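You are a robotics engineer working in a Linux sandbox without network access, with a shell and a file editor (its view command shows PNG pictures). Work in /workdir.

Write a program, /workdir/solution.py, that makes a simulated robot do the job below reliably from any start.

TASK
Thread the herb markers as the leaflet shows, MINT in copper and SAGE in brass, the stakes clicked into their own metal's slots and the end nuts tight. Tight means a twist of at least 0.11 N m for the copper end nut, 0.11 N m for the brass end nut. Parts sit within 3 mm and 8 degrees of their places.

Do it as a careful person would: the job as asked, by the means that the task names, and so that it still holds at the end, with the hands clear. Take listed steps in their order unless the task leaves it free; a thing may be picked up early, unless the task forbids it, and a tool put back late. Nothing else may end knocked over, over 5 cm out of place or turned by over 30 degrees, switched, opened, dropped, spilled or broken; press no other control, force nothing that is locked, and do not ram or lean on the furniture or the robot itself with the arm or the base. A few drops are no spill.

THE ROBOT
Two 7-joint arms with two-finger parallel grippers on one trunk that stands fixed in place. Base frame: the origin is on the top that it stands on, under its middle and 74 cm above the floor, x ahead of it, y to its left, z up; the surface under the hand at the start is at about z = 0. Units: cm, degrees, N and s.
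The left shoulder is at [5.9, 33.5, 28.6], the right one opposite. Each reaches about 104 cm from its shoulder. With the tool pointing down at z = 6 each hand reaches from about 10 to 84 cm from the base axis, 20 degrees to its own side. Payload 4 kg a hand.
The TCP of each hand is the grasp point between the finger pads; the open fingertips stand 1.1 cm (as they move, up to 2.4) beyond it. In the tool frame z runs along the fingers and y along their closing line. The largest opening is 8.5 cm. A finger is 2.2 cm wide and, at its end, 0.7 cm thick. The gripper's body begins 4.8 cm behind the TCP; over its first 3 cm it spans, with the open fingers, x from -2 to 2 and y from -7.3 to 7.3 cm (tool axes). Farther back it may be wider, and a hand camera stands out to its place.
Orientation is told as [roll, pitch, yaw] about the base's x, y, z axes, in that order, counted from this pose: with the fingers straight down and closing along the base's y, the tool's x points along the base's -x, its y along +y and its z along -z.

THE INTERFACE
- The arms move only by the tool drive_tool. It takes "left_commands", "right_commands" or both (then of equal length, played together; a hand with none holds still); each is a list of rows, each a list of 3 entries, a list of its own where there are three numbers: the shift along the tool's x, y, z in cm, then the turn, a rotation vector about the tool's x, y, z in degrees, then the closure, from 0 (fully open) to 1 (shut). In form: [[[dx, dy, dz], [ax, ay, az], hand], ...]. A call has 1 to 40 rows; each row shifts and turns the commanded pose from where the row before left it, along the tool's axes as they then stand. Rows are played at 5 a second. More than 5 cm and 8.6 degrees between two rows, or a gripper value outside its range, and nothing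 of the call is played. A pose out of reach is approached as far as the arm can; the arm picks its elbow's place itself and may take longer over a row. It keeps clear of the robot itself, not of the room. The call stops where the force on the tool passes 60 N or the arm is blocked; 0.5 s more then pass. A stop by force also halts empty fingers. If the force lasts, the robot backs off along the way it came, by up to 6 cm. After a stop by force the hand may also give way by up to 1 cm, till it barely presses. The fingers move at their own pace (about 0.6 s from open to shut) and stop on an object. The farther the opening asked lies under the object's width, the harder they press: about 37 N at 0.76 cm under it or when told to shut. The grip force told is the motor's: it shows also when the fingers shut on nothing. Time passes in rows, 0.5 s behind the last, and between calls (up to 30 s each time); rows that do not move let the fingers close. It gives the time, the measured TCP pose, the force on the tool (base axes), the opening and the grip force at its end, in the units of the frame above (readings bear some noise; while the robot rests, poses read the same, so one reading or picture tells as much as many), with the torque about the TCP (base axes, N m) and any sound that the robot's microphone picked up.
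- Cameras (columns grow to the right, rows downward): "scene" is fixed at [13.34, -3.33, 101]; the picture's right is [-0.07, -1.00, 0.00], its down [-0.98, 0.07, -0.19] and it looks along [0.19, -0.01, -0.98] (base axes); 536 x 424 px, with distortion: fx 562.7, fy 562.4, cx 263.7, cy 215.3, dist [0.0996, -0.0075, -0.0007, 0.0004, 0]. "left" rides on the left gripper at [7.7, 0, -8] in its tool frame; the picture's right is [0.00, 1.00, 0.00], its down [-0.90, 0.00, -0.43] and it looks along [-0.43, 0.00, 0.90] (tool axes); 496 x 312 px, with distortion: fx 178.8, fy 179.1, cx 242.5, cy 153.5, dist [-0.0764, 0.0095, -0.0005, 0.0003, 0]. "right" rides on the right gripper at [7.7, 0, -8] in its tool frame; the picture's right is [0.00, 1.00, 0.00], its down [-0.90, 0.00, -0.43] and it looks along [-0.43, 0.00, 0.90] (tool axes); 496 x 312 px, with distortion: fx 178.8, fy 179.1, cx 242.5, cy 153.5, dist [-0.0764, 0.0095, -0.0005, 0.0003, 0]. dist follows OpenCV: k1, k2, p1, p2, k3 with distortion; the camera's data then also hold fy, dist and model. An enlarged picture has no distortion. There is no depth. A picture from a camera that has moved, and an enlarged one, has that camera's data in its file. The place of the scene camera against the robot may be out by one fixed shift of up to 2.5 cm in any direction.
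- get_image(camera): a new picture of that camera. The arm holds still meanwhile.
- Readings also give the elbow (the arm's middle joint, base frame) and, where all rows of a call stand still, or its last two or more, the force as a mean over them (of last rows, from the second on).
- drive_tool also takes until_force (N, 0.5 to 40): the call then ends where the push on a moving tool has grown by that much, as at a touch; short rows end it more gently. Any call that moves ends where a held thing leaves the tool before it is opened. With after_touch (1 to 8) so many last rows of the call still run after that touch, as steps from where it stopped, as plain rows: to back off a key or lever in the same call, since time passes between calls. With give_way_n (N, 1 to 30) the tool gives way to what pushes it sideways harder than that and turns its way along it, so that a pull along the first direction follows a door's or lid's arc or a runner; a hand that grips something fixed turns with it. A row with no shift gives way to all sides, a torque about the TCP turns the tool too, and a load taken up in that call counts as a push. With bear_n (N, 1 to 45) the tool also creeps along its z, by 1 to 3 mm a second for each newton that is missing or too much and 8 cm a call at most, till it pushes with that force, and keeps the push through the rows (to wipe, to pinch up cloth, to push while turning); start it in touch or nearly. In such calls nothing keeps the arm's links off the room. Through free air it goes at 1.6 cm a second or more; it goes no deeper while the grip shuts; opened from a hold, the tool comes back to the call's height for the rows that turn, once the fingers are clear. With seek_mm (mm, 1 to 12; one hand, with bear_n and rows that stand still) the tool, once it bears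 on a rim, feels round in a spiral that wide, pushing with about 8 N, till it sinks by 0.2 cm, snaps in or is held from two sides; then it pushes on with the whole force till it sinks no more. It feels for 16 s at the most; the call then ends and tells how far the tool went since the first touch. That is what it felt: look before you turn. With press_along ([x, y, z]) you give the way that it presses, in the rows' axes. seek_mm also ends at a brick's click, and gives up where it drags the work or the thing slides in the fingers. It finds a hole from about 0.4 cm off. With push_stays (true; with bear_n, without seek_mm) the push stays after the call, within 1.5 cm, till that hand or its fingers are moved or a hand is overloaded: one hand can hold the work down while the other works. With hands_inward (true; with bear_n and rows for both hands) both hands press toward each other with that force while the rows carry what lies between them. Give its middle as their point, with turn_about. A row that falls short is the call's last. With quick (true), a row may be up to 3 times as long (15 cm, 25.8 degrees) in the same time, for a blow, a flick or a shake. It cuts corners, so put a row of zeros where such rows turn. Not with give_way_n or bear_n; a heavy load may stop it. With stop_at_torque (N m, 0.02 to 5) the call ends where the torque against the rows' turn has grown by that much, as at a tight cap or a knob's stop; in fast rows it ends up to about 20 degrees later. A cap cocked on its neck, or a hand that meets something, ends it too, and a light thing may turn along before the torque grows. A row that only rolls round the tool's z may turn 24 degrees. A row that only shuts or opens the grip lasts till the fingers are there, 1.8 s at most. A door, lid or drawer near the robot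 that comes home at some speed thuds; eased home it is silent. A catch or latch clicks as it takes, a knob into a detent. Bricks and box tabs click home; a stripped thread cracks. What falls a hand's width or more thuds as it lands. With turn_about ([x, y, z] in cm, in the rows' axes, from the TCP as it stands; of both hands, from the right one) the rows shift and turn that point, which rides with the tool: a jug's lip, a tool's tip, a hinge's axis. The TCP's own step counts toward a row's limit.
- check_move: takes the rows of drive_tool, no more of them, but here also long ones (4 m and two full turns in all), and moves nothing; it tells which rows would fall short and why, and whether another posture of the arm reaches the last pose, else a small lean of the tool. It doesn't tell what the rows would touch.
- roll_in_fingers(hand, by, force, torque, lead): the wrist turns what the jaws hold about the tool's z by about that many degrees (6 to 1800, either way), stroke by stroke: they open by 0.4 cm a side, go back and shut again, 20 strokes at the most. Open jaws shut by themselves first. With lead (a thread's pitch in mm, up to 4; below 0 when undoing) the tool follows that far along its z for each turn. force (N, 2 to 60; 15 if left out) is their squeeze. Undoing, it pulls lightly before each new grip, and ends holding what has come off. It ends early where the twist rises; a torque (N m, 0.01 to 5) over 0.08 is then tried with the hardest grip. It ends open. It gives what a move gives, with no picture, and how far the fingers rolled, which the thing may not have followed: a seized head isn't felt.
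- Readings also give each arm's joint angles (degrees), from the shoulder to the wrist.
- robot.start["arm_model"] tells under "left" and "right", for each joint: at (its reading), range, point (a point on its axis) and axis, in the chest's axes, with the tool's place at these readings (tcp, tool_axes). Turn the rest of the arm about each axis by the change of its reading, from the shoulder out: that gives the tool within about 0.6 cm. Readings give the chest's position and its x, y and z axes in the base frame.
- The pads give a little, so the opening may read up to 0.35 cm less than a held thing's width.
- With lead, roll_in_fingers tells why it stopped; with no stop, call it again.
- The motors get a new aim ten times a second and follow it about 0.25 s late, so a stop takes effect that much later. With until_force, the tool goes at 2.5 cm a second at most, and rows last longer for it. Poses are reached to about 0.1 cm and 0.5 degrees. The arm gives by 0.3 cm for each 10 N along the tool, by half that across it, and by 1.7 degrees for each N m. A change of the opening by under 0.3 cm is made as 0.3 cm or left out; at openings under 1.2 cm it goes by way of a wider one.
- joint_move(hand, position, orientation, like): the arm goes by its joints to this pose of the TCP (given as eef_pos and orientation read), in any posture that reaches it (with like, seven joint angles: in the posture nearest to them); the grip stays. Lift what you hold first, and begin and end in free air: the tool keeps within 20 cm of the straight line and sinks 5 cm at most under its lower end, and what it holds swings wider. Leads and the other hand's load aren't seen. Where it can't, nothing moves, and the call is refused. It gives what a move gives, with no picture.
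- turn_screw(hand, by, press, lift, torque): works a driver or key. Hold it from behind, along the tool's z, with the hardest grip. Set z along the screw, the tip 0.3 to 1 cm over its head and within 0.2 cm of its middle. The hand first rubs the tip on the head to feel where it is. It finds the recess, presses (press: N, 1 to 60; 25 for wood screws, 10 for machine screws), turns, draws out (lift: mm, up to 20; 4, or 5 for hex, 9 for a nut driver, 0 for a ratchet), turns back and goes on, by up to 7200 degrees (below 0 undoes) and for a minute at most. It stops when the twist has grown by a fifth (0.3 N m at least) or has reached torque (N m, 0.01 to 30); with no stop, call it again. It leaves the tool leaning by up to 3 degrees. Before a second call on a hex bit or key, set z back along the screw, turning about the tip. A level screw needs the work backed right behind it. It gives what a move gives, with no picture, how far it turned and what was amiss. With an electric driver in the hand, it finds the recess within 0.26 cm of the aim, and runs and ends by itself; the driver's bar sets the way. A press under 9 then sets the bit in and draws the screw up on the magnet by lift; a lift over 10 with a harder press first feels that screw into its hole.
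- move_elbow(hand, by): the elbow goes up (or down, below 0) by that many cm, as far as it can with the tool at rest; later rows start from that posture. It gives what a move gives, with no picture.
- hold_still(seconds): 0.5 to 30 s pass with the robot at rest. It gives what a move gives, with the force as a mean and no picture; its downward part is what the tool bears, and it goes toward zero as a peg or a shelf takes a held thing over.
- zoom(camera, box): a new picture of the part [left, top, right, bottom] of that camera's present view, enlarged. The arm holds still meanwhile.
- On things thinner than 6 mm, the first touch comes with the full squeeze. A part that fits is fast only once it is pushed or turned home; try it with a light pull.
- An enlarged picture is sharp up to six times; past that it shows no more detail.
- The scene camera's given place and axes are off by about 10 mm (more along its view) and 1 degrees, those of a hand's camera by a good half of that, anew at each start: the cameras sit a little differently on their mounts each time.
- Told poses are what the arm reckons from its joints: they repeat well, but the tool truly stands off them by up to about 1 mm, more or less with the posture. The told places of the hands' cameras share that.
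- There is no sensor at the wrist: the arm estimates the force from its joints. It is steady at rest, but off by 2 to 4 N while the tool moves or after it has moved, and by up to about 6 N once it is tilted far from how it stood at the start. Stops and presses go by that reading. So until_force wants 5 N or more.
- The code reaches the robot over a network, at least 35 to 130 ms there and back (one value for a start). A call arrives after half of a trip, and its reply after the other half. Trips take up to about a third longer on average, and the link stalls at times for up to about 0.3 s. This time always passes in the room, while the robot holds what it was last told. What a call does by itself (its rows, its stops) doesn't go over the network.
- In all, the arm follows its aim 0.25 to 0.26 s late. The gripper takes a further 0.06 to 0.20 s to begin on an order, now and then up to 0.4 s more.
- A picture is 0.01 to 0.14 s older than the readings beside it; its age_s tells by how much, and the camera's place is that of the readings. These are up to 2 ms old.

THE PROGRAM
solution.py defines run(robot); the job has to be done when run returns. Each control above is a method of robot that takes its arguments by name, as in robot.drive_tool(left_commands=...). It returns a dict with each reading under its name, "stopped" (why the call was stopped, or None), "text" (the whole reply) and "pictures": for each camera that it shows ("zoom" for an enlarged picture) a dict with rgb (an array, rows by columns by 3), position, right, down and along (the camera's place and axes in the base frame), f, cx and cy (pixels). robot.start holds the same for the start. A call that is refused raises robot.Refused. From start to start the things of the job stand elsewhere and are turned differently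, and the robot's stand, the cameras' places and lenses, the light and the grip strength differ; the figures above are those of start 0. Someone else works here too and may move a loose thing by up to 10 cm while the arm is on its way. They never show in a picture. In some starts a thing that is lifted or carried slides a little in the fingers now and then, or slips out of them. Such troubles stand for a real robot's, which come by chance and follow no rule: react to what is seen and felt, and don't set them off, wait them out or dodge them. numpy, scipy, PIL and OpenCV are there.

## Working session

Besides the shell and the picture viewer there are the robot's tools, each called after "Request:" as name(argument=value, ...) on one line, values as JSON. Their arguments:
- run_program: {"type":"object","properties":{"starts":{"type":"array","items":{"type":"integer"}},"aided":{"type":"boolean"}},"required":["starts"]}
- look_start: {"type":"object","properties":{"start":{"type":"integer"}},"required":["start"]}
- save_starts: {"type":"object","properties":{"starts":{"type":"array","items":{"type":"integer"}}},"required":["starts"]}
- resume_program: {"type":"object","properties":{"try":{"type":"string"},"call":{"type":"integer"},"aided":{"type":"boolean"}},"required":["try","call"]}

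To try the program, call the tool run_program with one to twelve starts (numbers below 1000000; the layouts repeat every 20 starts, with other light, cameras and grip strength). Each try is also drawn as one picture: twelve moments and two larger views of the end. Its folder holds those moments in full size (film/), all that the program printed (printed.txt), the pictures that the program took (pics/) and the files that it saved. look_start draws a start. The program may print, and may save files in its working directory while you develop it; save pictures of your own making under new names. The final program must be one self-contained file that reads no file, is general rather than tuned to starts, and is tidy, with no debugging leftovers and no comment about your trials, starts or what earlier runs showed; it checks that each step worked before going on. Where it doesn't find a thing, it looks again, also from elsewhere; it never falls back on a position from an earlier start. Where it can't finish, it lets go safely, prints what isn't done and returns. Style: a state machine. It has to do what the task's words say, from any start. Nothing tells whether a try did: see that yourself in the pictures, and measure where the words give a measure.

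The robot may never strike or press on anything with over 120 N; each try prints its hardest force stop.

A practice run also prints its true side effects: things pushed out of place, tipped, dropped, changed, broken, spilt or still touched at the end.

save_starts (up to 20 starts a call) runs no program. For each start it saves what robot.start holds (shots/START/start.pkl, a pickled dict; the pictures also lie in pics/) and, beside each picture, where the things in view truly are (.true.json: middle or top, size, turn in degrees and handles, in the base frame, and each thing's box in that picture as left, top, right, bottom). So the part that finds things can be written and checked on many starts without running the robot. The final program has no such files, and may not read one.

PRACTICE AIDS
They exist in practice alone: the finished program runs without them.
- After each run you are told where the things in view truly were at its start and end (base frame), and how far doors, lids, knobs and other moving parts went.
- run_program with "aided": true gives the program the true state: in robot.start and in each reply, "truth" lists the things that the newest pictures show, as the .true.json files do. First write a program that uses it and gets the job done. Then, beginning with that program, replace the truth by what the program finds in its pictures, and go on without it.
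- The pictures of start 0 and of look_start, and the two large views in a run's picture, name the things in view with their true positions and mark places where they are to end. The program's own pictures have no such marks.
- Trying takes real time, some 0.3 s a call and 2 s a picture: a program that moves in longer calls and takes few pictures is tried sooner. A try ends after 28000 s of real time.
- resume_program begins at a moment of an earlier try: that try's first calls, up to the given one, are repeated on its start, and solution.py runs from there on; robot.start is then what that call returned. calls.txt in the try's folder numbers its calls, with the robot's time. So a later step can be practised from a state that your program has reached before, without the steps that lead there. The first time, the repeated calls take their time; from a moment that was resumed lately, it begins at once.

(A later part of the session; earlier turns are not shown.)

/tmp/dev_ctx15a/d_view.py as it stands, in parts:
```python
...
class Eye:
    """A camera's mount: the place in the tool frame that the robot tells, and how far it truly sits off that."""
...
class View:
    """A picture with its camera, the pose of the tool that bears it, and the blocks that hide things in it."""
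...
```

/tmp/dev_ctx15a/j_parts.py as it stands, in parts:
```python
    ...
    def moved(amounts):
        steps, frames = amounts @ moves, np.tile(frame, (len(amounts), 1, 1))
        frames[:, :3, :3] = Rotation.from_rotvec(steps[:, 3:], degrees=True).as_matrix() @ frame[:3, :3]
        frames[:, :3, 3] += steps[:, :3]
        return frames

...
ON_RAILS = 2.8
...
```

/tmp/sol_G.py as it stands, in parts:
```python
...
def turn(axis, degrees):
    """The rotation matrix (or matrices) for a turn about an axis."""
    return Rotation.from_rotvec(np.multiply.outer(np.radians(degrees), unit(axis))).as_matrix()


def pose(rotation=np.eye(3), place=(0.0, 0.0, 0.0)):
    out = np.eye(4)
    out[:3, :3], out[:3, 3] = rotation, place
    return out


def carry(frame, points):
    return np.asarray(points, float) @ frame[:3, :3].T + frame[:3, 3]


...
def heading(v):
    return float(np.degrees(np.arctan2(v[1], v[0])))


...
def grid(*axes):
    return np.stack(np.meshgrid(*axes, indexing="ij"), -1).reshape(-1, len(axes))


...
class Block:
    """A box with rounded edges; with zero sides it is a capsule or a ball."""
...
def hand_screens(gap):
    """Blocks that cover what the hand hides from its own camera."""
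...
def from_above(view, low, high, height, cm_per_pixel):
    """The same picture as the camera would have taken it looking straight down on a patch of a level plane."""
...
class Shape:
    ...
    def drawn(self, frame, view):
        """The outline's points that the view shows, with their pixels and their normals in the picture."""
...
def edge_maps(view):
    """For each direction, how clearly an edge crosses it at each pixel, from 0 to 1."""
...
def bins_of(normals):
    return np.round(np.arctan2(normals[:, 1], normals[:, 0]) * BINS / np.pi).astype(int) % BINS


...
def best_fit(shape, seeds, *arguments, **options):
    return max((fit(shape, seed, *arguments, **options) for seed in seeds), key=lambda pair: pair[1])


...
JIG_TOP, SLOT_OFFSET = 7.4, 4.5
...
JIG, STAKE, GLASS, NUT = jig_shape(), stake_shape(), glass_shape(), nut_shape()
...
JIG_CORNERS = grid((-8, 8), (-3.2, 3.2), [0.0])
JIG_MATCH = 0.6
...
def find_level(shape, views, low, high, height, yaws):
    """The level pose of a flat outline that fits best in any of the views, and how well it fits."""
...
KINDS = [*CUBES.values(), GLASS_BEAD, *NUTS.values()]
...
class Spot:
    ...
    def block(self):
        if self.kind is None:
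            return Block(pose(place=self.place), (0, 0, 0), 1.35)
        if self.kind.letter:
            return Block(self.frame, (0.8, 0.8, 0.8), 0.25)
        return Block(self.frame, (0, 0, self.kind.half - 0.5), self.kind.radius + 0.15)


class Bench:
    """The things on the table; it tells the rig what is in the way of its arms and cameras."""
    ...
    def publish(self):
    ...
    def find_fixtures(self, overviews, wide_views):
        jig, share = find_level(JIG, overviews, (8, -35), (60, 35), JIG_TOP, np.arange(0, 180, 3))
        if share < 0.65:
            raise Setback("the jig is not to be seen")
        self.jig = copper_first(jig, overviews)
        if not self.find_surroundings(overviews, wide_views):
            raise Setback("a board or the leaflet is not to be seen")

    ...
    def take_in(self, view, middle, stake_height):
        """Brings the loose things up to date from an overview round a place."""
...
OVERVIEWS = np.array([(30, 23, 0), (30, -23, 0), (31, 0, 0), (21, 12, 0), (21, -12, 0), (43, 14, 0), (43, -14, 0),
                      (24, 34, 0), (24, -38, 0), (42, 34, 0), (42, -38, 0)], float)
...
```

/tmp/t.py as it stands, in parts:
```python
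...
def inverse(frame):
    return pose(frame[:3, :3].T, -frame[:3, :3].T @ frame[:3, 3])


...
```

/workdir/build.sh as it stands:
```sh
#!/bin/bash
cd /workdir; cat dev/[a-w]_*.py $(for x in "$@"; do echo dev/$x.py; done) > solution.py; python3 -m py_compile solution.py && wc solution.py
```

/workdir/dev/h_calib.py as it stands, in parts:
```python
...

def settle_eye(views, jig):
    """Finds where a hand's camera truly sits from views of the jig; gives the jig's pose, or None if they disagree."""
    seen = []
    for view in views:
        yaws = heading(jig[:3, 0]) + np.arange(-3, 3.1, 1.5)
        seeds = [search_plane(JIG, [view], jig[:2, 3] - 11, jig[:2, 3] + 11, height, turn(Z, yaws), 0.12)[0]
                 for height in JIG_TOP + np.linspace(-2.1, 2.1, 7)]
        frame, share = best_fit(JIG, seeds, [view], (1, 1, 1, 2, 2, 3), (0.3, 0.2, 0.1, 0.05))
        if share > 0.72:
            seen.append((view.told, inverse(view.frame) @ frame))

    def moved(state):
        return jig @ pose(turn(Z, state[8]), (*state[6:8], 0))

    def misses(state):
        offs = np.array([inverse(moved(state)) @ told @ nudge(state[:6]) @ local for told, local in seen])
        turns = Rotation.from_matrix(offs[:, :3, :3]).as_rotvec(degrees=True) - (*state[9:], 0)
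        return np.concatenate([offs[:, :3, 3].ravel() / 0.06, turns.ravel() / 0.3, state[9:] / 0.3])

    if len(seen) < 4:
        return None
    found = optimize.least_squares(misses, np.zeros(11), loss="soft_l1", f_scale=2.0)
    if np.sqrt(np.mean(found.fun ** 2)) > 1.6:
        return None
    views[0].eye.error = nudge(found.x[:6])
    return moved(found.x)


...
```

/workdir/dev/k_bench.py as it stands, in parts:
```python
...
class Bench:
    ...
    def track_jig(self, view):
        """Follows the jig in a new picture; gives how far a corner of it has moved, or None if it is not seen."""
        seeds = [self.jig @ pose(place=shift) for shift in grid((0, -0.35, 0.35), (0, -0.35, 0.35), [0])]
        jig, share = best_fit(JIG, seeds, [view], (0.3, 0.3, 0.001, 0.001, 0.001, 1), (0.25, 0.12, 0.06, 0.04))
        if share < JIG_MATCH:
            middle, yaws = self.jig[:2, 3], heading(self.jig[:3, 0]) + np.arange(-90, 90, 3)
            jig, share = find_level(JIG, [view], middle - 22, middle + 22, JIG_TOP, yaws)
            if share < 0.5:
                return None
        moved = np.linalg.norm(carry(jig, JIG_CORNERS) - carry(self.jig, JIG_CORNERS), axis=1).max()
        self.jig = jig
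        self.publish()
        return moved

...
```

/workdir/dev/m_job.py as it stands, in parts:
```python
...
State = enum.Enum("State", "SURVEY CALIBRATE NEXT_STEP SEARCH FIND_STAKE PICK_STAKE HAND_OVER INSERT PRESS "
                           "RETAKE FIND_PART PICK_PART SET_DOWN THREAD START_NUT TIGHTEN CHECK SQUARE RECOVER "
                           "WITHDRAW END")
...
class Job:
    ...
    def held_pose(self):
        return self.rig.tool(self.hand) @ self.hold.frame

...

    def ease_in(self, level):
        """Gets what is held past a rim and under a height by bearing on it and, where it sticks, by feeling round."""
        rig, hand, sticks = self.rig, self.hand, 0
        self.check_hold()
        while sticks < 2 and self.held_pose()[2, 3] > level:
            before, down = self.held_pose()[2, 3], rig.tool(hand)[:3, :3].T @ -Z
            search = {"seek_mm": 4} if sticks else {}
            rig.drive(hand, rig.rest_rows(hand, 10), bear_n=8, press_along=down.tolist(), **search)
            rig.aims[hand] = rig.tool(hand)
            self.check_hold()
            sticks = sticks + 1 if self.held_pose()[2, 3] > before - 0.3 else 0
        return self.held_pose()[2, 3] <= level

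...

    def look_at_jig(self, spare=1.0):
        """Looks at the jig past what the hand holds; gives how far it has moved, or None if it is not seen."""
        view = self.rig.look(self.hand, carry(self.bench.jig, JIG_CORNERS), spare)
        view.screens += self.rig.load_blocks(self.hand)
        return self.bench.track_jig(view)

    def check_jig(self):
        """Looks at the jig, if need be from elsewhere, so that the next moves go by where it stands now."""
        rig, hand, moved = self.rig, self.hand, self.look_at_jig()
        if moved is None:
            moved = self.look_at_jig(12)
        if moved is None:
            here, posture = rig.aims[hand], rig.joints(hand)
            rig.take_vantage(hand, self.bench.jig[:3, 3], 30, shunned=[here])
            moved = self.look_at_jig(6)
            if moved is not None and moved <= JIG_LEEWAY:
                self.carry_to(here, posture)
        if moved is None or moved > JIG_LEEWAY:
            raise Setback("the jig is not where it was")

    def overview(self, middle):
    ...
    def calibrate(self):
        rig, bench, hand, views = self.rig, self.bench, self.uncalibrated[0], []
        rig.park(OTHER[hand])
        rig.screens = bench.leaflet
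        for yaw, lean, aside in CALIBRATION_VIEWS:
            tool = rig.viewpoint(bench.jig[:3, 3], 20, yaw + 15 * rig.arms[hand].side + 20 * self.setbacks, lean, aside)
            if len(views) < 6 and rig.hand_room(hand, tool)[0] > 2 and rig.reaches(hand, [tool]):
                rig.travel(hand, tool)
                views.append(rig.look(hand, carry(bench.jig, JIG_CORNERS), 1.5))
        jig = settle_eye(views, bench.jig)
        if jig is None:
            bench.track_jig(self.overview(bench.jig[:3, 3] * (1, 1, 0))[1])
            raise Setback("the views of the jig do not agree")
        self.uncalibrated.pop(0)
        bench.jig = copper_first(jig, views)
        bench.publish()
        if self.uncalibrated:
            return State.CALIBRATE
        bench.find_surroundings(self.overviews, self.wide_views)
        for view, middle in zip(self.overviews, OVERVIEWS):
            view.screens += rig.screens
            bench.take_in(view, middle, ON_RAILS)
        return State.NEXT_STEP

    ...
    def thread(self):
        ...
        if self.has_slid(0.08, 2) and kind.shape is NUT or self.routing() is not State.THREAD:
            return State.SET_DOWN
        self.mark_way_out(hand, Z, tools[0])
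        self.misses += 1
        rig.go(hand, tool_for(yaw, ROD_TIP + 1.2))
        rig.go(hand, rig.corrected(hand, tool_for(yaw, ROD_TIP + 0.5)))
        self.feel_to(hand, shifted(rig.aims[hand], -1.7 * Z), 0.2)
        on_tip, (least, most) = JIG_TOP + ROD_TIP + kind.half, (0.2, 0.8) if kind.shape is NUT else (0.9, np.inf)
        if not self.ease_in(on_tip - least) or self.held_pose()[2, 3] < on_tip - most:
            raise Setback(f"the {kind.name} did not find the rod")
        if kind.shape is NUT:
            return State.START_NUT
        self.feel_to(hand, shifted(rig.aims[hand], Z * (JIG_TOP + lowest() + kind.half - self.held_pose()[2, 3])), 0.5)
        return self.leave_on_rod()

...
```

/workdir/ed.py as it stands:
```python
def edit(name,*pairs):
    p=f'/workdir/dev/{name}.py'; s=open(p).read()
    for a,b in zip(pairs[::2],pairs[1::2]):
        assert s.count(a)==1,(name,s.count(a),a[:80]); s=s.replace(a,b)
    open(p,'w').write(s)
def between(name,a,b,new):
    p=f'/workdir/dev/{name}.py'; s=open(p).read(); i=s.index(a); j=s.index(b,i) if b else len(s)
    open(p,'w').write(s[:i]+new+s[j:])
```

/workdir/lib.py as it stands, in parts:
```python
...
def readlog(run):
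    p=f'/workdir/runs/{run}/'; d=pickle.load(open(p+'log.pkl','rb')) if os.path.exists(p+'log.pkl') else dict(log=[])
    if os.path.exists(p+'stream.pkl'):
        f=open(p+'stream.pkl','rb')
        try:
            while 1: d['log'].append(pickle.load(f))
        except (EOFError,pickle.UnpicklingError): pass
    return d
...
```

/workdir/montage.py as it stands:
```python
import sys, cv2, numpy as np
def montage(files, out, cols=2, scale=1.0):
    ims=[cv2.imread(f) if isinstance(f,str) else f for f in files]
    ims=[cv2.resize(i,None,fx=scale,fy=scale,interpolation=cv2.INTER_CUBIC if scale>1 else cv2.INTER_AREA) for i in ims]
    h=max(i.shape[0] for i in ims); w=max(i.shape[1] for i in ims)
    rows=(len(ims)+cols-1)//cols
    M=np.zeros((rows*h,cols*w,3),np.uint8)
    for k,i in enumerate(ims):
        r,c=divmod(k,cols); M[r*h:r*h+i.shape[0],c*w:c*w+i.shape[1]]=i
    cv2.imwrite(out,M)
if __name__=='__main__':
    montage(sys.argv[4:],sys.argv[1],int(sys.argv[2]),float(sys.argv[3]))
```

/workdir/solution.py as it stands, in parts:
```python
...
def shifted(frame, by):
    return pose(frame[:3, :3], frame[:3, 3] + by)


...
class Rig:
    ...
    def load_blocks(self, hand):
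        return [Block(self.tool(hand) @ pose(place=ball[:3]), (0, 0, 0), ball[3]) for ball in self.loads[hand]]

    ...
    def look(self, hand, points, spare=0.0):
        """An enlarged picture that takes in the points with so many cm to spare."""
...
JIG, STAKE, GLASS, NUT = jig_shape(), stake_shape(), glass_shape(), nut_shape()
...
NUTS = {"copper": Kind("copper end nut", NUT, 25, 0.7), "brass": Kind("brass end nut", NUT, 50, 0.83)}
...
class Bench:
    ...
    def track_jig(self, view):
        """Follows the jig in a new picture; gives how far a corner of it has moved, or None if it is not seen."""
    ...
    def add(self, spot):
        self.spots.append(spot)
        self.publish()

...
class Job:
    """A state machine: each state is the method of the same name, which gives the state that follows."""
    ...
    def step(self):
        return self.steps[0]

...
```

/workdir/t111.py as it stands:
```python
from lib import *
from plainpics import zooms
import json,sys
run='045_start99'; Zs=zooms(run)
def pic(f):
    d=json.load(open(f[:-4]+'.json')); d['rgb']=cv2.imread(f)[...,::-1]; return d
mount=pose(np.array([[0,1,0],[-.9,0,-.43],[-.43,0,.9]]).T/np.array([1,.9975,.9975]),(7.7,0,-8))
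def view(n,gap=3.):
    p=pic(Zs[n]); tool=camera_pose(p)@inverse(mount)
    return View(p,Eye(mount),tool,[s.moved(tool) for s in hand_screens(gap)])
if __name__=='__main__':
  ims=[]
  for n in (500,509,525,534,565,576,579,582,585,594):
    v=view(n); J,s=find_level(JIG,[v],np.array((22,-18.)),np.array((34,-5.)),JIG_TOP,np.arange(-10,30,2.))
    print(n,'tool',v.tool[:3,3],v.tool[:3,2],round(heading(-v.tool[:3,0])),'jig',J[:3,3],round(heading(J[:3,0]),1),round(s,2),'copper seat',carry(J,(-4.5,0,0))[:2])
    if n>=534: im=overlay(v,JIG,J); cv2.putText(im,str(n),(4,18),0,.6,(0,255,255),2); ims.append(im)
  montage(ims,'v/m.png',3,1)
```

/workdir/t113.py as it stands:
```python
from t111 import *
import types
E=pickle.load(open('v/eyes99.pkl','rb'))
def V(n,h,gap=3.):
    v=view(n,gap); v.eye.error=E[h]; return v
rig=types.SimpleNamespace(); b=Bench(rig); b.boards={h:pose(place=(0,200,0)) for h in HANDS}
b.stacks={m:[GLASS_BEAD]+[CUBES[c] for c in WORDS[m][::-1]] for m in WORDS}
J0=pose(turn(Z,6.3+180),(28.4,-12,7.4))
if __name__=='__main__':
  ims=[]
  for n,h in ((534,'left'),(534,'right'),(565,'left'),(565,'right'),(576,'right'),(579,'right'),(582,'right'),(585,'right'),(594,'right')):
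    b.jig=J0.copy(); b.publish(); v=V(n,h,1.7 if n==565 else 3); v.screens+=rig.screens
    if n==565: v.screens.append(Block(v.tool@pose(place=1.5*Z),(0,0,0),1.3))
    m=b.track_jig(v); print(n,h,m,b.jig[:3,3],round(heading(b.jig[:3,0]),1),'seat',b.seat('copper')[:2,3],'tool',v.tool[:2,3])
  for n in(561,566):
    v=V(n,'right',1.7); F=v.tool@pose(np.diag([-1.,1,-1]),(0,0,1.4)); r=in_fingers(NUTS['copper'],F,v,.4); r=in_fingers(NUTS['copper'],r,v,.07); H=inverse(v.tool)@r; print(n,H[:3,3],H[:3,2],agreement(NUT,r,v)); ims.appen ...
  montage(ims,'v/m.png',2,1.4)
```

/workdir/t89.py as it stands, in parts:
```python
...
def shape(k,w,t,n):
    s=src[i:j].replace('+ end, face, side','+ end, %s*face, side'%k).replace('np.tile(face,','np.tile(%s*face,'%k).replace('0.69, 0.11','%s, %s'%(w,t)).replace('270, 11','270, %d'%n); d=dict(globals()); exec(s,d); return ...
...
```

```bash
cd /workdir; sed -n 21,105p dev/i_survey.py; sed -n 129,175p dev/k_bench.py; sed -n 70,126p dev/e_fit.py
```

```text
def find_board(side, views):
    half_x, half_y = BOARD_HALVES[side]
    shape = Shape([rectangle(half_x - inset, half_y - inset, step=0.8) for inset in (0, RIM)])
    low, high = ((5, -5), (60, 55)) if side == "left" else ((5, -55), (60, 5))
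    return find_level(shape, views, low, high, BOARD_TOP, np.arange(-12, 12.1, 1))


def find_leaflet(views):
    """The leaflet's frame: the middle of its foot, with z up its sloping face. It is whiter than what borders it."""
    foot, up = np.linspace(-20.3, 20.3, 16), np.linspace(1, 9, 6)
    inside = np.vstack([grid([0], foot, [0.5]), grid([0], (-20.6, 20.6), up)])
    outside = np.vstack([grid([-0.35], foot, [-0.6]), grid([0], (-21.7, 21.7), up)])
    places = grid(np.arange(25, 66, 0.5), np.arange(-25, 25.1, 0.75), [0.0])
    best = (-np.inf, None)
    whiteness = [np.dstack([light.min(axis=2), 1.5 * (light[..., 2] - light[..., 0])])
                 for light in (np.log(view.smooth + 8) for view in views)]
    for yaw in np.arange(-8, 8.1, 2):
        rotation = turn(Z, yaw) @ turn(Y, 30)
        inner, outer = (places[:, None] + points @ rotation.T for points in (inside, outside))
        scores = sum((np.clip((view.colours(inner, white) - view.colours(outer, white)).min(axis=-1), -0.1, 0.25)
                      * view.shows(inner)).mean(axis=1) for view, white in zip(views, whiteness)) / len(views)
        best = max(best, (scores.max(), pose(rotation, places[scores.argmax()])), key=lambda pair: pair[0])
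    return best[::-1]


def chroma(rgb):
    return (rgb + 4) / (rgb + 4).sum(axis=-1, keepdims=True)


class Heaps:
    """Crumpled cloths: large patches unlike the table in colour, taken to rise from their edges."""

    CELL, SLOPE, TOP = 0.5, 1.2, 11.0

    def __init__(self, views, known):
        votes = 0
        self.corner = HIGH + 12
        for view in views:
            above = from_above(view, LOW - 12, self.corner, 0.0, self.CELL)
            free = above.seen & ~np.any([block.hides(view.place, above.plane) for block in known], axis=0)
            colour = chroma(above.rgb)
            odd = np.linalg.norm(colour - np.median(colour[free], axis=0), axis=-1) > 0.13
            votes = votes + free * np.where(odd, 1.0, -1.0)
        cloth = ndimage.binary_opening(ndimage.binary_closing(votes > 0, iterations=1), np.ones((7, 7)))
        cloth = ndimage.distance_transform_edt(ndimage.distance_transform_edt(~cloth) <= 4) > 4
        cloth[0, 0] = True
        self.outside = self.CELL * (ndimage.distance_transform_edt(~cloth) - ndimage.distance_transform_edt(cloth))

    def distance(self, points):
        cells = np.clip(np.round((self.corner - points[..., :2]) / self.CELL), 0, np.array(self.outside.shape) - 1)
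        outside = self.outside[tuple(np.moveaxis(cells.astype(int), -1, 0))]
        heights = points[..., 2]
        return np.maximum((self.SLOPE * outside + heights - 1.5) / np.hypot(self.SLOPE, 1), heights - self.TOP)


def beside(image, offset):
    """The image with each pixel replaced by the one that lies so many columns and rows from it."""
    return cv2.warpAffine(image, np.column_stack([np.eye(2), np.round(offset)]), image.shape[1::-1],
                          flags=cv2.WARP_INVERSE_MAP, borderMode=cv2.BORDER_REPLICATE)


def bead_contrast(rgb, cell):
    """How far each place in a picture from above is unlike all round it, and closed in by an edge on all sides."""
    light = np.log(cv2.GaussianBlur(rgb, (0, 0), 0.1 / cell) + 10)
    mean = light.mean(axis=2, keepdims=True)
    features = np.concatenate([2.0 * (light - mean), 0.8 * mean], axis=2)
    inner, slopes = cv2.GaussianBlur(features, (0, 0), 0.25 / cell), np.gradient(features, axis=(1, 0))
    ways, unlike, closed = turn(Z, np.arange(0, 360, 7.5))[:, :2, 0], np.inf, np.inf
    for way in ways:
        unlike = np.minimum(unlike, np.linalg.norm(inner - beside(inner, 2.1 / cell * way), axis=2))
    for way in ways[::3]:
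        edge = np.linalg.norm(np.tensordot(way, slopes, 1), axis=2)
        closed = np.minimum(closed, np.max([beside(edge, far / cell * way) for far in np.linspace(0.7, 1.3, 5)], 0))
    return cv2.GaussianBlur(unlike, (0, 0), 0.5 / cell) / 3 + cv2.GaussianBlur(closed, (0, 0), 0.3 / cell) * 0.4 / cell


def spots_in(view, low, high, height, cell=0.15):
    """Places, colours and contrasts of the bead-sized patches in an overview."""
    above = from_above(view, low, high, height, cell)
    contrast = bead_contrast(above.rgb, cell) * ndimage.binary_erosion(above.seen, iterations=int(1 / cell))
    peaks = (contrast == ndimage.maximum_filter(contrast, int(2.4 / cell))) & (contrast > 0.125)
    disc = grid(*[np.arange(-4, 5)] * 2)
    disc = disc[np.abs(np.hypot(*disc.T) - 3.5) < 1] * 0.15 / cell
    return [(above.plane[v, u], np.median(sample(above.rgb, (disc + (u, v))[None])[0], axis=0), contrast[v, u])
            for v, u in np.argwhere(peaks)]
    def take_in(self, view, middle, stake_height):
        """Brings the loose things up to date from an overview round a place."""
        low, high = np.maximum(middle[:2] - 32, LOW), np.minimum(middle[:2] + 32, HIGH)
        for metal in (metal for metal in WORDS if metal not in self.stacks):
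            known, found = self.stakes.get(metal), stake_in(view, metal, low, high, stake_height)
            if known is None:
                self.note_stake(metal, found)
            elif found is None:
                self.note_stake(metal, None if view.shows(carry(known, STAKE_LINE)).all() else known)
            elif np.abs(carry(found, STAKE_ENDS) - carry(known, STAKE_ENDS)).max() > 2:
                self.note_stake(metal, found)
        solid = self.rig.blocks(but=("workspace", "boards", *self.spots))
        fresh = []
        for place, colour, contrast in spots_in(view, low, high, 1.6):
            floor = max(self.floors(place))
            place = place + (view.place - place) * (floor + 1.2 - place[2]) / (view.place[2] - place[2]) - 0.3 * Z
            if min(block.distance(place + 0.6 * Z) for block in solid) > 0.45:
                fresh.append(Spot(place, tint_of(colour), contrast))
        for place, colour, _ in spots_in(view, self.jig[:2, 3] - 12, self.jig[:2, 3] + 12, JIG_TOP + 0.9):
            x, y, _ = np.abs(carry(inverse(self.jig), place))
            if x < 7.5 and y < 2.8 and np.hypot(x - SLOT_OFFSET, y) > 1.7:
                fresh.append(Spot(place, tint_of(colour), 0.0))
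        kept = []
        for spot in self.spots:
            twins = [new for new in fresh if np.linalg.norm(new.place - spot.place) < 1.3]
            slanted = angle_between(view.place - spot.place, Z) > 24
            if twins and np.linalg.norm(twins[0].tint - spot.tint) < 0.25:
                fresh = [new for new in fresh if new not in twins]
                spot.faintness = min(spot.faintness, twins[0].faintness)
                kept.append(spot)
            elif not view.shows(spot.place + grid((-2, 0, 2), (-2, 0, 2), [0])).all():
                kept.append(spot)
            elif slanted and np.linalg.norm(tint_at([view], spot.place + 0.3 * Z) - spot.tint) < 0.3:
                kept.append(spot)
        lying = [block for metal in self.stakes for block in self.rig.things[metal]]
        self.spots = [spot for spot in kept + fresh if all(block.distance(spot.place + Z) > 1.5 for block in lying)]
        self.publish()

    def likeliest(self, kind, patience):
        """The spot to try for a kind of part; with more patience, less likely ones are looked at, and more often."""
        known = [spot for spot in self.spots if spot.kind is kind]
        if known:
            return min(known, key=lambda spot: len(spot.grasps))
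        open_spots = [spot for spot in self.spots if spot.doubt(kind) < 2.3 + patience]
        return min(open_spots, key=lambda spot: spot.doubt(kind), default=None)

    def identify(self, spot, views):
def edge_maps(view):
    """For each direction, how clearly an edge crosses it at each pixel, from 0 to 1."""
    image = cv2.GaussianBlur(view.rgb, (0, 0), 0.7)
    dx, dy = (cv2.Sobel(image, cv2.CV_32F, *order) / 8 for order in ((1, 0), (0, 1)))
    xx, yy, xy = (dx * dx).sum(axis=2), (dy * dy).sum(axis=2), (dx * dy).sum(axis=2)
    total = xx + yy + 1e-6
    faint = 2.5 * np.sqrt(np.median(total)) + 0.04 * cv2.GaussianBlur(image.max(axis=2), (0, 0), 3) + 0.5
    seen = ndimage.binary_erosion(view.seen, iterations=2)
    clear = total / (total + faint ** 2) * seen
    angles = np.arange(BINS) * np.pi / BINS
    return np.stack([clear * (((c * c * xx + 2 * c * s * xy + s * s * yy) / total) ** 3 - 0.25)
                     for c, s in zip(np.cos(angles), np.sin(angles))]).astype(np.float32) / 0.75


def bins_of(normals):
    return np.round(np.arctan2(normals[:, 1], normals[:, 0]) * BINS / np.pi).astype(int) % BINS


def search_plane(shape, views, low, high, height, rotations, cm_per_pixel, most=1, apart=3.0):
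    """The likeliest poses of a thing whose origin lies in a patch of a level plane, best first."""
    scores = 0
    for view in views:
        above = from_above(view, low, high, height, cm_per_pixel)
        (columns, rows), (u0, v0) = above.size, above.size // 2
        maps = np.pad(edge_maps(above), ((0, 0), (v0, v0), (u0, u0)))
        layers = np.zeros((len(rotations), rows, columns), np.float32)
        for rotation, layer in zip(rotations, layers):
            _, at, normals = shape.drawn(pose(rotation, above.plane[v0, u0]), above)
            for (u, v), k in zip(np.round(at).astype(int), bins_of(normals)):
                layer += maps[k, v:v + rows, u:u + columns] / len(at)
        scores = scores + layers
    found = []
    for _ in range(most):
        k, v, u = np.unravel_index(scores.argmax(), scores.shape)
        found.append(pose(rotations[k], above.plane[v, u]))
        near = np.linalg.norm(above.plane - above.plane[v, u], axis=-1) < apart
        for rotation, layer in zip(rotations, scores):
            if np.trace(rotation.T @ rotations[k]) > 2.96:
                layer[near] = -1
    return found


def search_steps(shape, frames, view, steps, pivot, size=2.4, cm_per_pixel=0.04):
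    """The best pose that one of the steps along a pivot's axes (a shift, then a turn) makes of one of the frames."""
    turns = pivot[:3, :3] @ Rotation.from_rotvec(steps[:, 3:], degrees=True).as_matrix()
    places, shown = carry(pivot, steps[:, :3]), shape.drawn(frames[0], view)[0]
    small = shrunk(view, carry(frames[0], shown.mean(axis=0) if len(shown) else np.zeros(3)), size, cm_per_pixel)
    maps = edge_maps(small)
    scores = np.tile(-0.02 * (steps ** 2 / np.maximum(steps ** 2, 1e-9).max(axis=0)).sum(axis=1), (len(frames), 1))
    for frame, row in zip(frames, scores):
        points, _, normals = shape.drawn(frame, small)
        for point, k in zip(carry(inverse(pivot) @ frame, points), bins_of(normals)):
            u, v = np.clip(np.round(small.project(places + turns @ point)), 0, small.size - 1).astype(int).T
            row += maps[k, v, u] / len(points)
    k, best = np.unravel_index(scores.argmax(), scores.shape)
    return pose(turns[best], places[best]) @ inverse(pivot) @ frames[k]
```

```bash
cd /workdir; for p in runs/040_*/trace.txt runs/039_*/trace.txt; do grep -A0 -E "^  cpu" $p | awk '{printf "%s ", $2}' | cut -c1-60; echo; done | paste - - ; grep -n "def stake_in" -A24 dev/j_parts.py; sed -n 75,88p dev/d_view.py; cat > t114.py <<'E'
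from lib import *
import types,time,tracemalloc,resource,sys
d=readlog(sys.argv[1]); L=[l for l in d['log'] if l['tag'].endswith('survey')]
def V(l):
    e=Eye(l['mount']); e.error=[q for q in d['log'] if q['hand']==l['hand']][-1]['eye']; return View(l['pic'],e,l['tool'],[s.moved(l['tool']) for s in hand_screens(l['gap'])])
over=[V(l) for l in L[0::2]]; wide=[V(l) for l in L[1::2]]; del d
rig=types.SimpleNamespace(); rig.blocks=lambda but=():[b for n,bs in rig.things.items() if n not in but for b in bs]; b=Bench(rig)
def timed(name):
    f=globals()[name]
    def g(*a,**k):
        tracemalloc.reset_peak(); m=tracemalloc.get_traced_memory()[0]; t=time.process_time(); r=f(*a,**k); print(f'{name} {time.process_time()-t:.1f}s {(tracemalloc.get_traced_memory()[1]-m)/1e6:.0f}MB',end='; '); return r
    globals()[name]=g
for n in('find_level','find_leaflet','Heaps','stake_in','spots_in'): timed(n)
tracemalloc.start(); b.find_fixtures(over,wide); print()
for v,m in zip(over,OVERVIEWS): v.screens+=rig.screens; b.take_in(v,m,ON_RAILS); print()
print({k:(f[:3,3],f[:3,2]) for k,f in b.stakes.items()},len(b.spots))
E
python3 t114.py 040_start136
```

```text
25.1  3.4  67.0  5.1  4.7  7.8  6.6  3.1  3.2  4.7  4.0  3.1	
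19.9  5.5  64.6  5.4  4.9  8.7  6.8  3.2  5.5  4.0  3.1  3.2	
22.0  3.4  66.8  5.1  4.6  8.0  6.3  3.5  3.5  3.8  8.5  4.9	
24.5  3.5  68.4  5.1  4.6  5.2  6.2  4.4  3.1  3.2  3.4  3.3	
25.5  3.5  69.9  6.0  5.1  5.1  4.6  3.6  3.2  14.8  3.2  6.	
21.1  4.3  65.1  5.5  5.1  8.3  6.9  3.3  3.3  3.3  3.6  8.0	
24.4  5.6  63.4  5.5  5.2  8.2  6.7  3.3  3.2  3.4  3.1  3.3	
20.8  5.5  63.5  5.5  5.0  8.7  7.3  3.2  3.3  4.8  4.1  5.3	
20.8  5.4  62.6  5.5  5.2  8.7  7.4  3.3  3.3  3.3  3.4  3.7	
20.2  5.0  69.1  9.7  8.0  8.5  7.5  3.8  5.0  15.9  4.8  5.	
23.3  5.7  70.6  8.7  8.1  9.2  7.6  6.1  5.1  3.5  3.0  3.4	
24.4  5.8  69.9  8.4  6.5  9.3  5.9  5.6  11.7  3.3  6.6  3.	
21.1  5.5  70.4  8.0  7.7  8.4  7.2  4.0  7.2  3.4  5.3  3.9	
22.4  5.6  69.8  7.9  6.3  8.3  6.8  5.3  7.7  3.7  5.2  3.3	
24.2  5.8  70.7  8.5  8.1  9.2  7.2  3.4  9.2  3.3  4.2  4.3	
18.1  5.9  67.8  9.7  8.1  8.0  7.1  3.4  4.3  3.5  6.4  3.4	
17.6  5.9  67.9  9.8  7.8  5.1  4.5  4.5  3.6  3.5  4.4  3.4	
22.3  5.5  69.5  8.0  8.2  8.2  7.5  5.5  16.2  3.5  4.6  4.	
275:def stake_in(view, metal, low, high, height):
276-    """The rough pose of a stake that lies in an overview, or None."""
277-    tinted = in_metal(view, metal, np.append((low + high) / 2, height))
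278-    seed = search_plane(STAKE, [view, tinted], low, high, height, lying(range(0, 360, 3), [0]), 0.17)[0]
279-    frame = fit(STAKE, seed, [view, tinted], (0.5, 0.5, 0.5, 0.01, 0.01, 3), (0.3, 0.2), np.eye(3))[0]
280-    return frame if metal_share(frame, tinted) > 0.5 else None
281-
282-
283-def rolled(frame, views):
284-    """A stake's pose with the blade rolled as the views show it, and the share of its outline that fits."""
285-    found = [fit(STAKE, frame @ pose(turn(Z, spin)), views, (0.1, 0.1, 0.1, 1, 1, 10), (0.1, 0.06, 0.04))
286-             for spin in range(-80, 81, 20)]
287-    return max(found, key=lambda pair: pair[1] - 0.02 * (turn_between(pair[0], frame) > 10))
288-
289-
290-def locate_stake(metal, guess, views):
291-    """The exact pose of a lying stake from close views, or None."""
292-    middle, tinted = guess[:2, 3], [in_metal(view, metal, guess[:3, 3]) for view in views]
293-    rotations = lying(heading(guess[:3, 2]) + grid((0, 180), np.arange(-6, 7, 2)).sum(axis=1), range(-14, 15, 7))
294-    seeds = [seed for height in (0.9, 1.8, ON_RAILS)
295-             for seed in search_plane(STAKE, views + tinted, middle - 12, middle + 12, height, rotations, 0.13, 2)]
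296-    frame = best_fit(STAKE, seeds, views + tinted, (0.5, 1, 0.5, 6, 3, 15), (0.3, 0.2, 0.1, 0.06))[0]
297-    frame, share = rolled(frame, views)
298-    return frame if share > 0.4 and max(metal_share(frame, view) for view in tinted) > 0.5 else None
299-
def from_above(view, low, high, height, cm_per_pixel):
    """The same picture as the camera would have taken it looking straight down on a patch of a level plane."""
    xs, ys = np.arange(high[0], low[0], -cm_per_pixel), np.arange(high[1], low[1], -cm_per_pixel)
    plane = grid(xs, ys, [height]).reshape(len(xs), len(ys), 3)
    blur = 0.45 * cm_per_pixel * view.scale(plane.mean(axis=(0, 1)))
    source = cv2.GaussianBlur(view.rgb, (0, 0), blur) if blur > 0.5 else view.rgb
    x, y, z = view.place
    picture = {"rgb": view.colours(plane, source), "f": (z - height) / cm_per_pixel,
               "cx": (high[1] - y) / cm_per_pixel, "cy": (high[0] - x) / cm_per_pixel}
    out = View(picture, Eye(), pose(np.column_stack([-Y, -X, -Z]), view.place))
    out.plane, out.seen = plane, view.shows(plane)
    return out






{'copper': (array([ 20.54, -12.88,   2.21]), array([1.  , 0.04, 0.  ])), 'brass': (array([ 20.8 , -18.49,   2.42]), array([ 1.  ,  0.04, -0.  ]))} 19
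```

```bash
cd /workdir; sed -i 's/f=globals()\[name\]/f=vars(lib)[name]/; s/globals()\[name\]=g/vars(lib)[name]=g/; s/^import types,time/import lib,types,time/' t114.py; python3 t114.py 040_start136
```

```text
find_level 3.6s 99MB; find_level 1.7s 58MB; find_level 1.5s 58MB; find_leaflet 4.9s 29MB; Heaps 0.5s 13MB; 
stake_in 9.9s 404MB; stake_in 9.6s 404MB; spots_in 1.0s 46MB; spots_in 0.1s 7MB; 
stake_in 9.0s 404MB; stake_in 9.4s 404MB; spots_in 1.2s 46MB; spots_in 0.2s 7MB; 
stake_in 9.2s 404MB; stake_in 9.2s 404MB; spots_in 1.1s 46MB; spots_in 0.1s 7MB; 
{'copper': (array([ 20.54, -12.88,   2.21]), array([1.  , 0.04, 0.  ])), 'brass': (array([ 20.8 , -18.49,   2.42]), array([ 1.  ,  0.04, -0.  ]))} 19
```

```bash
cd /workdir; python3 - <<'E'
from ed import *
edit('e_fit','''    scores = 0
    for view in views:
        above = from_above(view, low, high, height, cm_per_pixel)
        (columns, rows), (u0, v0) = above.size, above.size // 2
        maps = np.pad(edge_maps(above), ((0, 0), (v0, v0), (u0, u0)))
        layers = np.zeros((len(rotations), rows, columns), np.float32)
        for rotation, layer in zip(rotations, layers):
            _, at, normals = shape.drawn(pose(rotation, above.plane[v0, u0]), above)
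            for (u, v), k in zip(np.round(at).astype(int), bins_of(normals)):
                layer += maps[k, v:v + rows, u:u + columns] / len(at)
        scores = scores + layers
    found = []
    for _ in range(most):
        k, v, u = np.unravel_index(scores.argmax(), scores.shape)
        found.append(pose(rotations[k], above.plane[v, u]))
        near = np.linalg.norm(above.plane - above.plane[v, u], axis=-1) < apart
''','''    aboves = [from_above(view, low, high, height, cm_per_pixel) for view in views]
    plane, (columns, rows), (u0, v0) = aboves[0].plane, aboves[0].size, aboves[0].size // 2
    scores = np.zeros((len(rotations), rows, columns), np.float32)
    for above in aboves:
        maps = np.pad(edge_maps(above), ((0, 0), (v0, v0), (u0, u0)))
        for rotation, layer in zip(rotations, scores):
            _, at, normals = shape.drawn(pose(rotation, plane[v0, u0]), above)
            total = np.zeros_like(layer)
            for (u, v), k in zip(np.round(at).astype(int), bins_of(normals)):
                total += maps[k, v:v + rows, u:u + columns]
            layer += total / max(len(at), 1)
    found = []
    for _ in range(most):
        k, v, u = np.unravel_index(scores.argmax(), scores.shape)
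        found.append(pose(rotations[k], plane[v, u]))
        near = np.linalg.norm(plane - plane[v, u], axis=-1) < apart
''')
E
python3 t114.py 040_start136; grep -n "def lying" -A6 dev/j_parts.py; grep -n "^LOW" dev/*.py
```

```text
find_level 3.0s 69MB; find_level 1.3s 47MB; find_level 1.4s 47MB; find_leaflet 5.3s 29MB; Heaps 0.5s 13MB; 
stake_in 7.3s 196MB; stake_in 7.1s 196MB; spots_in 1.1s 46MB; spots_in 0.2s 7MB; 
stake_in 7.0s 196MB; stake_in 7.0s 196MB; spots_in 0.9s 46MB; spots_in 0.1s 7MB; 
stake_in 7.0s 196MB; stake_in 6.6s 196MB; spots_in 0.8s 46MB; spots_in 0.2s 7MB; 
{'copper': (array([ 20.54, -12.88,   2.21]), array([1.  , 0.04, 0.  ])), 'brass': (array([ 20.8 , -18.49,   2.42]), array([ 1.  ,  0.04, -0.  ]))} 19
269:def lying(yaws, slopes):
270-    """Rotations of a lying stake, with its blade flat or on edge."""
271-    return [turn(Z, yaw) @ turn(Y, slope) @ np.column_stack([Y, Z, X]) @ turn(Z, spin)
272-            for yaw, slope, spin in itertools.product(yaws, slopes, (0, 75))]
273-
274-
275-def stake_in(view, metal, low, high, height):
dev/i_survey.py:5:LOW, HIGH = np.array([4.0, -62.0]), np.array([62.0, 56.0])
```

```bash
cd /workdir; python3 - <<'E'
from ed import *
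between('k_bench','        seeds = [self.jig @ pose(place=shift)','        moved = np.linalg.norm(carry(jig, JIG_CORNERS)','''        jig = jig_near(self.jig, view)
        if jig is None:
            stacks, view = [block for metal in self.stacks for block in self.rig.things[metal]], copy.copy(view)
            view.screens = [screen for screen in view.screens if screen not in stacks]
            middle, yaws = self.jig[:2, 3], heading(self.jig[:3, 0]) + np.arange(-90, 90, 3)
            guess, share = find_level(JIG, [view], middle - 22, middle + 22, JIG_TOP, yaws)
            view.screens += [block.moved(guess @ inverse(self.jig)) for block in stacks]
            jig = jig_near(guess, view) if share > 0.4 else None
        if jig is None:
            return None
''')
edit('h_calib','''def settle_eye(views, jig):''','''def jig_near(guess, view):
    """The jig's exact pose, if a view shows it within a few millimetres of a guess."""
    seeds = [guess @ pose(place=shift) for shift in grid((0, -0.35, 0.35), (0, -0.35, 0.35), [0])]
    jig, share = best_fit(JIG, seeds, [view], (0.3, 0.3, 0.001, 0.001, 0.001, 1), (0.25, 0.12, 0.06, 0.04))
    return jig if share >= JIG_MATCH else None


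def settle_eye(views, jig):''')
E
python3 t113.py | head -9
cat > t115.py <<'E'
from lib import *
import types,sys,re,collections
def old(self,view):
    seeds = [self.jig @ pose(place=shift) for shift in grid((0, -0.35, 0.35), (0, -0.35, 0.35), [0])]
    jig, share = best_fit(JIG, seeds, [view], (0.3, 0.3, 0.001, 0.001, 0.001, 1), (0.25, 0.12, 0.06, 0.04))
    if share < JIG_MATCH:
        middle, yaws = self.jig[:2, 3], heading(self.jig[:3, 0]) + np.arange(-90, 90, 3)
        jig, share = find_level(JIG, [view], middle - 22, middle + 22, JIG_TOP, yaws)
        if share < 0.5: return None
    self.jig=jig; return 1
rng=np.random.default_rng(int(sys.argv[1])); C=collections.Counter(); K={k.name:k for k in KINDS}
for run in sys.argv[2:]:
    d=readlog(run); ms=sorted(d['marks'])
    ls=[l for l in d['log'] if any(n=='JIG' for n,_ in l.get('drawn',[])) and l['tag'].split('_',1)[1] in('thread','check','tighten','insert')]
    for l in ls[1::3]:
        m=pickle.loads(d['marks'][max(n for n in ms if n<l['n'])]); T=[F for n,F in l['drawn'] if n=='JIG'][-1]
        for crop in(0,1):
            r=rng.uniform(.6,3) if not crop and rng.random()<.6 else rng.uniform(3,10); a=rng.uniform(0,360); B=pose(turn(Z,rng.uniform(-15,15))@T[:3,:3],T[:3,3]+r*turn(Z,a)@X)
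            for name,f in(('old',old),('new',Bench.track_jig)):
                rig=types.SimpleNamespace(); b=Bench(rig); b.boards=m['boards']; b.stacks={a_:[K[n] for n in ks] for a_,ks in m['stacks'].items()}; b.jig=B.copy(); b.publish()
                e=Eye(l['mount']); e.error=l['eye']; v=View(l['pic'],e,l['tool'],[s.moved(l['tool']) for s in hand_screens(l['gap'])]+rig.screens)
                v.screens+=[Block(l['tool']@pose(place=q[:3]),(0,0,0),q[3]) for q in m['loads'][l['hand']]]
                if crop: v.screens.append(Block.between((-60,-60,-.2),(-10,60,.1),pose(turn(Z,a+180),B[:3,3])@pose(turn(Z,180),(-1,0,0)))); v.screens[-1]=Block.between((8,-60,-.2),(70,60,.1),pose(turn(Z,a+180),B[:3,3]))
                res=f(b,v); err=np.linalg.norm(carry(b.jig,JIG_CORNERS)-carry(T,JIG_CORNERS),axis=1).max()
                k='none' if res is None else 'good' if err<.15 else 'rough' if err<.5 else 'WRONG'; C[crop,name,k]+=1
                if k=='WRONG': print(run,l['tag'],crop,name,round(r,1),round(err,1),flush=True)
print(sorted(C.items()))
E
(timeout 550 python3 t115.py 1 040_start128 040_start131 040_start133 > v/a.txt 2>&1 & timeout 550 python3 t115.py 2 040_start135 040_start136 039_start119 > v/b.txt 2>&1; wait); cat v/a.txt v/b.txt
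```

```text
534 left 0.05003246542691103 [ 28.36 -11.99   7.4 ] -173.6 seat [ 23.89 -12.5 ] tool [ 18.23 -13.48]
534 right None [ 28.4 -12.    7.4] -173.7 seat [ 23.93 -12.49] tool [ 18.23 -13.48]
565 left None [ 28.4 -12.    7.4] -173.7 seat [ 23.93 -12.49] tool [ 23.97 -12.45]
565 right 0.08381273242090806 [ 28.35 -12.04   7.4 ] -173.5 seat [ 23.88 -12.54] tool [ 23.97 -12.45]
576 right 2.7691276288499607 [ 26.77 -11.01   7.4 ] -167.5 seat [ 22.38 -11.98] tool [ 24.32 -18.89]
579 right 2.8260906118991937 [ 26.68 -11.07   7.4 ] -167.3 seat [ 22.29 -12.06] tool [ 27.78 -12.52]
582 right 2.8052267233353474 [ 26.84 -10.95   7.4 ] -167.2 seat [ 22.45 -11.94] tool [ 23.91 -16.38]
585 right 2.8244236004898995 [ 26.71 -11.03   7.4 ] -167.3 seat [ 22.32 -12.02] tool [ 27.75 -12.53]
594 right 2.637488901466822 [ 26.91 -11.13   7.4 ] -167.2 seat [ 22.52 -12.13] tool [ 35.8  -23.03]
[((0, 'new', 'good'), 32), ((0, 'new', 'none'), 1), ((0, 'old', 'good'), 23), ((0, 'old', 'none'), 9), ((0, 'old', 'rough'), 1), ((1, 'new', 'good'), 17), ((1, 'new', 'none'), 16), ((1, 'old', 'good'), 10), ((1, 'old', 'none'), 22), ((1, 'old', 'rough'), 1)]
[((0, 'new', 'good'), 31), ((0, 'new', 'none'), 2), ((0, 'old', 'good'), 24), ((0, 'old', 'none'), 9), ((1, 'new', 'good'), 16), ((1, 'new', 'none'), 17), ((1, 'old', 'good'), 8), ((1, 'old', 'none'), 25)]
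```

```bash
cd /workdir; python3 - <<'E'
from ed import *
between('k_bench','        jig = jig_near(self.jig, view)','        moved = np.linalg.norm(carry(jig, JIG_CORNERS)','''        jig, share = jig_near(self.jig, view)
        if share < JIG_MATCH:
            stacks, view = [block for metal in self.stacks for block in self.rig.things[metal]], copy.copy(view)
            view.screens = [screen for screen in view.screens if screen not in stacks]
            middle, yaws = self.jig[:2, 3], heading(self.jig[:3, 0]) + np.arange(-90, 90, 3)
            rough, rough_share = find_level(JIG, [view], middle - 22, middle + 22, JIG_TOP, yaws)
            view.screens += [block.moved(rough @ inverse(self.jig)) for block in stacks]
            jig, share = jig_near(rough, view)
            if rough_share < (0.65 if share < JIG_MATCH else 0.4):
                return None
''')
edit('h_calib','''    """The jig's exact pose, if a view shows it within a few millimetres of a guess."""''','''    """The jig's pose within a few millimetres of a guess, and the share of its outline that fits."""''',
'''    jig, share = best_fit(JIG, seeds, [view], (0.3, 0.3, 0.001, 0.001, 0.001, 1), (0.25, 0.12, 0.06, 0.04))
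    return jig if share >= JIG_MATCH else None
''','''    return best_fit(JIG, seeds, [view], (0.3, 0.3, 0.001, 0.001, 0.001, 1), (0.25, 0.12, 0.06, 0.04))
''')
edit('m_job','''    def look_at_jig(self, spare=1.0):
        """Looks at the jig past what the hand holds; gives how far it has moved, or None if it is not seen."""
        view = self.rig.look(self.hand, carry(self.bench.jig, JIG_CORNERS), spare)
        view.screens += self.rig.load_blocks(self.hand)
        return self.bench.track_jig(view)
''','''    def look_at_jig(self):
        """Looks at the jig past what the hand holds; gives how far it has moved, or None if it is not seen."""
        for spare in (1, 12):
            view = self.rig.look(self.hand, carry(self.bench.jig, JIG_CORNERS), spare)
            view.screens += self.rig.load_blocks(self.hand)
            moved = self.bench.track_jig(view)
            if moved is not None:
                return moved
        return None

    def find_jig(self):
        """Looks for the jig from high over the place where it last stood."""
        self.bench.track_jig(self.overview(self.bench.jig[:3, 3] * (1, 1, 0))[1])
''',
'''        if moved is None:
            moved = self.look_at_jig(12)
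''','',
'moved = self.look_at_jig(6)','moved = self.look_at_jig()',
'''            bench.track_jig(self.overview(bench.jig[:3, 3] * (1, 1, 0))[1])
''','''            self.find_jig()
''',
'''        self.look_at_jig()
        place =''','''        if self.look_at_jig() is None and self.checks == 2:
            self.find_jig()
            return State.CHECK
        place =''',
'''    def ease_in(self, level):''','''    def ease_in(self, level, may_feel=True):''',
'while sticks < 2 and self.held_pose()','while sticks <= may_feel and self.held_pose()',
'''        if not self.ease_in(on_tip - least) or self.held_pose()[2, 3] < on_tip - most:''',
'''        may_feel = kind.shape is not NUT or self.setbacks > 3
        if not self.ease_in(on_tip - least, may_feel) or self.held_pose()[2, 3] < on_tip - most:''')
E
./build.sh; awk 'length>120' solution.py; python3 t30.py; python3 t113.py | head -9; grep -n "def ease_in" -A14 dev/m_job.py; grep -n "def check_jig" -A14 dev/m_job.py; grep -E "bear_n|foot feel" runs/036_start51/trace.txt | grep -B1 "bear_n': 8" | tail -8 | cut -c1-200
```

```text
  2545  15665 128706 solution.py
unused globals ['Step', '_', 'pattern', 'run']
534 left 0.05003246542691103 [ 28.36 -11.99   7.4 ] -173.6 seat [ 23.89 -12.5 ] tool [ 18.23 -13.48]
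534 right 0.5580598570484494 [ 27.97 -12.35   7.4 ] -173.7 seat [ 23.5  -12.85] tool [ 18.23 -13.48]
565 left None [ 28.4 -12.    7.4] -173.7 seat [ 23.93 -12.49] tool [ 23.97 -12.45]
565 right 0.08381273242090806 [ 28.35 -12.04   7.4 ] -173.5 seat [ 23.88 -12.54] tool [ 23.97 -12.45]
576 right 2.7691276288499607 [ 26.77 -11.01   7.4 ] -167.5 seat [ 22.38 -11.98] tool [ 24.32 -18.89]
579 right 2.8260906118991937 [ 26.68 -11.07   7.4 ] -167.3 seat [ 22.29 -12.06] tool [ 27.78 -12.52]
582 right 2.8052267233353474 [ 26.84 -10.95   7.4 ] -167.2 seat [ 22.45 -11.94] tool [ 23.91 -16.38]
585 right 2.8244236004898995 [ 26.71 -11.03   7.4 ] -167.3 seat [ 22.32 -12.02] tool [ 27.75 -12.53]
594 right 2.637488901466822 [ 26.91 -11.13   7.4 ] -167.2 seat [ 22.52 -12.13] tool [ 35.8  -23.03]
171:    def ease_in(self, level, may_feel=True):
172-        """Gets what is held past a rim and under a height by bearing on it and, where it sticks, by feeling round."""
173-        rig, hand, sticks = self.rig, self.hand, 0
174-        self.check_hold()
175-        while sticks <= may_feel and self.held_pose()[2, 3] > level:
176-            before, down = self.held_pose()[2, 3], rig.tool(hand)[:3, :3].T @ -Z
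177-            search = {"seek_mm": 4} if sticks else {}
178-            rig.drive(hand, rig.rest_rows(hand, 10), bear_n=8, press_along=down.tolist(), **search)
179-            rig.aims[hand] = rig.tool(hand)
180-            self.check_hold()
181-            sticks = sticks + 1 if self.held_pose()[2, 3] > before - 0.3 else 0
182-        return self.held_pose()[2, 3] <= level
183-
184-    def mark_placed(self):
185-        """From here on the thing counts as being on its rod or in its slot, till a check shows otherwise."""
215:    def check_jig(self):
216-        """Looks at the jig, if need be from elsewhere, so that the next moves go by where it stands now."""
217-        rig, hand, moved = self.rig, self.hand, self.look_at_jig()
218-        if moved is None:
219-            here, posture = rig.aims[hand], rig.joints(hand)
220-            rig.take_vantage(hand, self.bench.jig[:3, 3], 30, shunned=[here])
221-            moved = self.look_at_jig()
222-            if moved is not None and moved <= JIG_LEEWAY:
223-                self.carry_to(here, posture)
224-        if moved is None or moved > JIG_LEEWAY:
225-            raise Setback("the jig is not where it was")
226-
227-    def overview(self, middle):
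228-        hand = "left" if middle[1] >= 0 else "right"
229-        tool = self.rig.viewpoint(middle, 45, 0, 11)
    foot feel [-0.   -0.02 10.34] off aim [0. 0. 0.] 0.0
  #557 t=954 drive_tool right {'bear_n': 8, 'press_along': [-0.0, -0.0, 1.0]} -> [27.44  1.66 20.17] z[-0.  0. -1.] yaw 32 gap 1.61 F[-2.2 -1.5  8.3] 
--
    foot feel [-0.03  0.04 10.34] off aim [0. 0. 0.] 0.0
  #634 t=1257 drive_tool right {'bear_n': 8, 'press_along': [0.0, 0.01, 1.0]} -> [36.18 -0.56 20.18] z[ 0. -0. -1.] yaw 18 gap 1.65 F[-2.6  0.2  8.5] 
```

```bash
cd /workdir; python3 - <<'E'
from ed import *
edit('m_job','while sticks <= may_feel and','while sticks < (2 if may_feel else 1) and')
E
cat > dev/x_fault.py <<'E'
# dev only: wrong beliefs, to exercise the recovery paths
FAULTS=set()
def once(key):
    if key in FAULTS: return False
    FAULTS.add(key); say('  FAULT',key); return True
_check,_slid,_laj=Job.check,Job.has_slid,Job.look_at_jig
def check(self):
    k=self.step.kind
    if k and (k.letter=='N' or k is NUTS['copper']) and once(('jig',k.name)):
        self.bench.jig=shifted(self.bench.jig@pose(turn(Z,7)),np.array([2.,-1.5,0])); self.bench.publish()
    return _check(self)
def has_slid(self,*a):
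    r=_slid(self,*a)
    if D.state=='thread' and not r and self.step.kind is NUTS['brass'] and once('nut'): self.hold.frame=shifted(self.hold.frame,.5*X)
    return r
def laj(self):
    k=self.step.kind
    if D.state=='check' and k and k.letter=='A' and self.checks<=2 and once(('blind',self.checks)):
        if self.checks==1: self.bench.jig=shifted(self.bench.jig,np.array([-1.,2,0])); self.bench.publish()
        return None
    return _laj(self)
Job.check,Job.has_slid,Job.look_at_jig=check,has_slid,laj
E
./build.sh; cp solution.py /tmp/sol_H.py; ./build.sh x_log x_fault
```

```text
  2545  15669 128719 solution.py
  2684  16413 138684 solution.py
```

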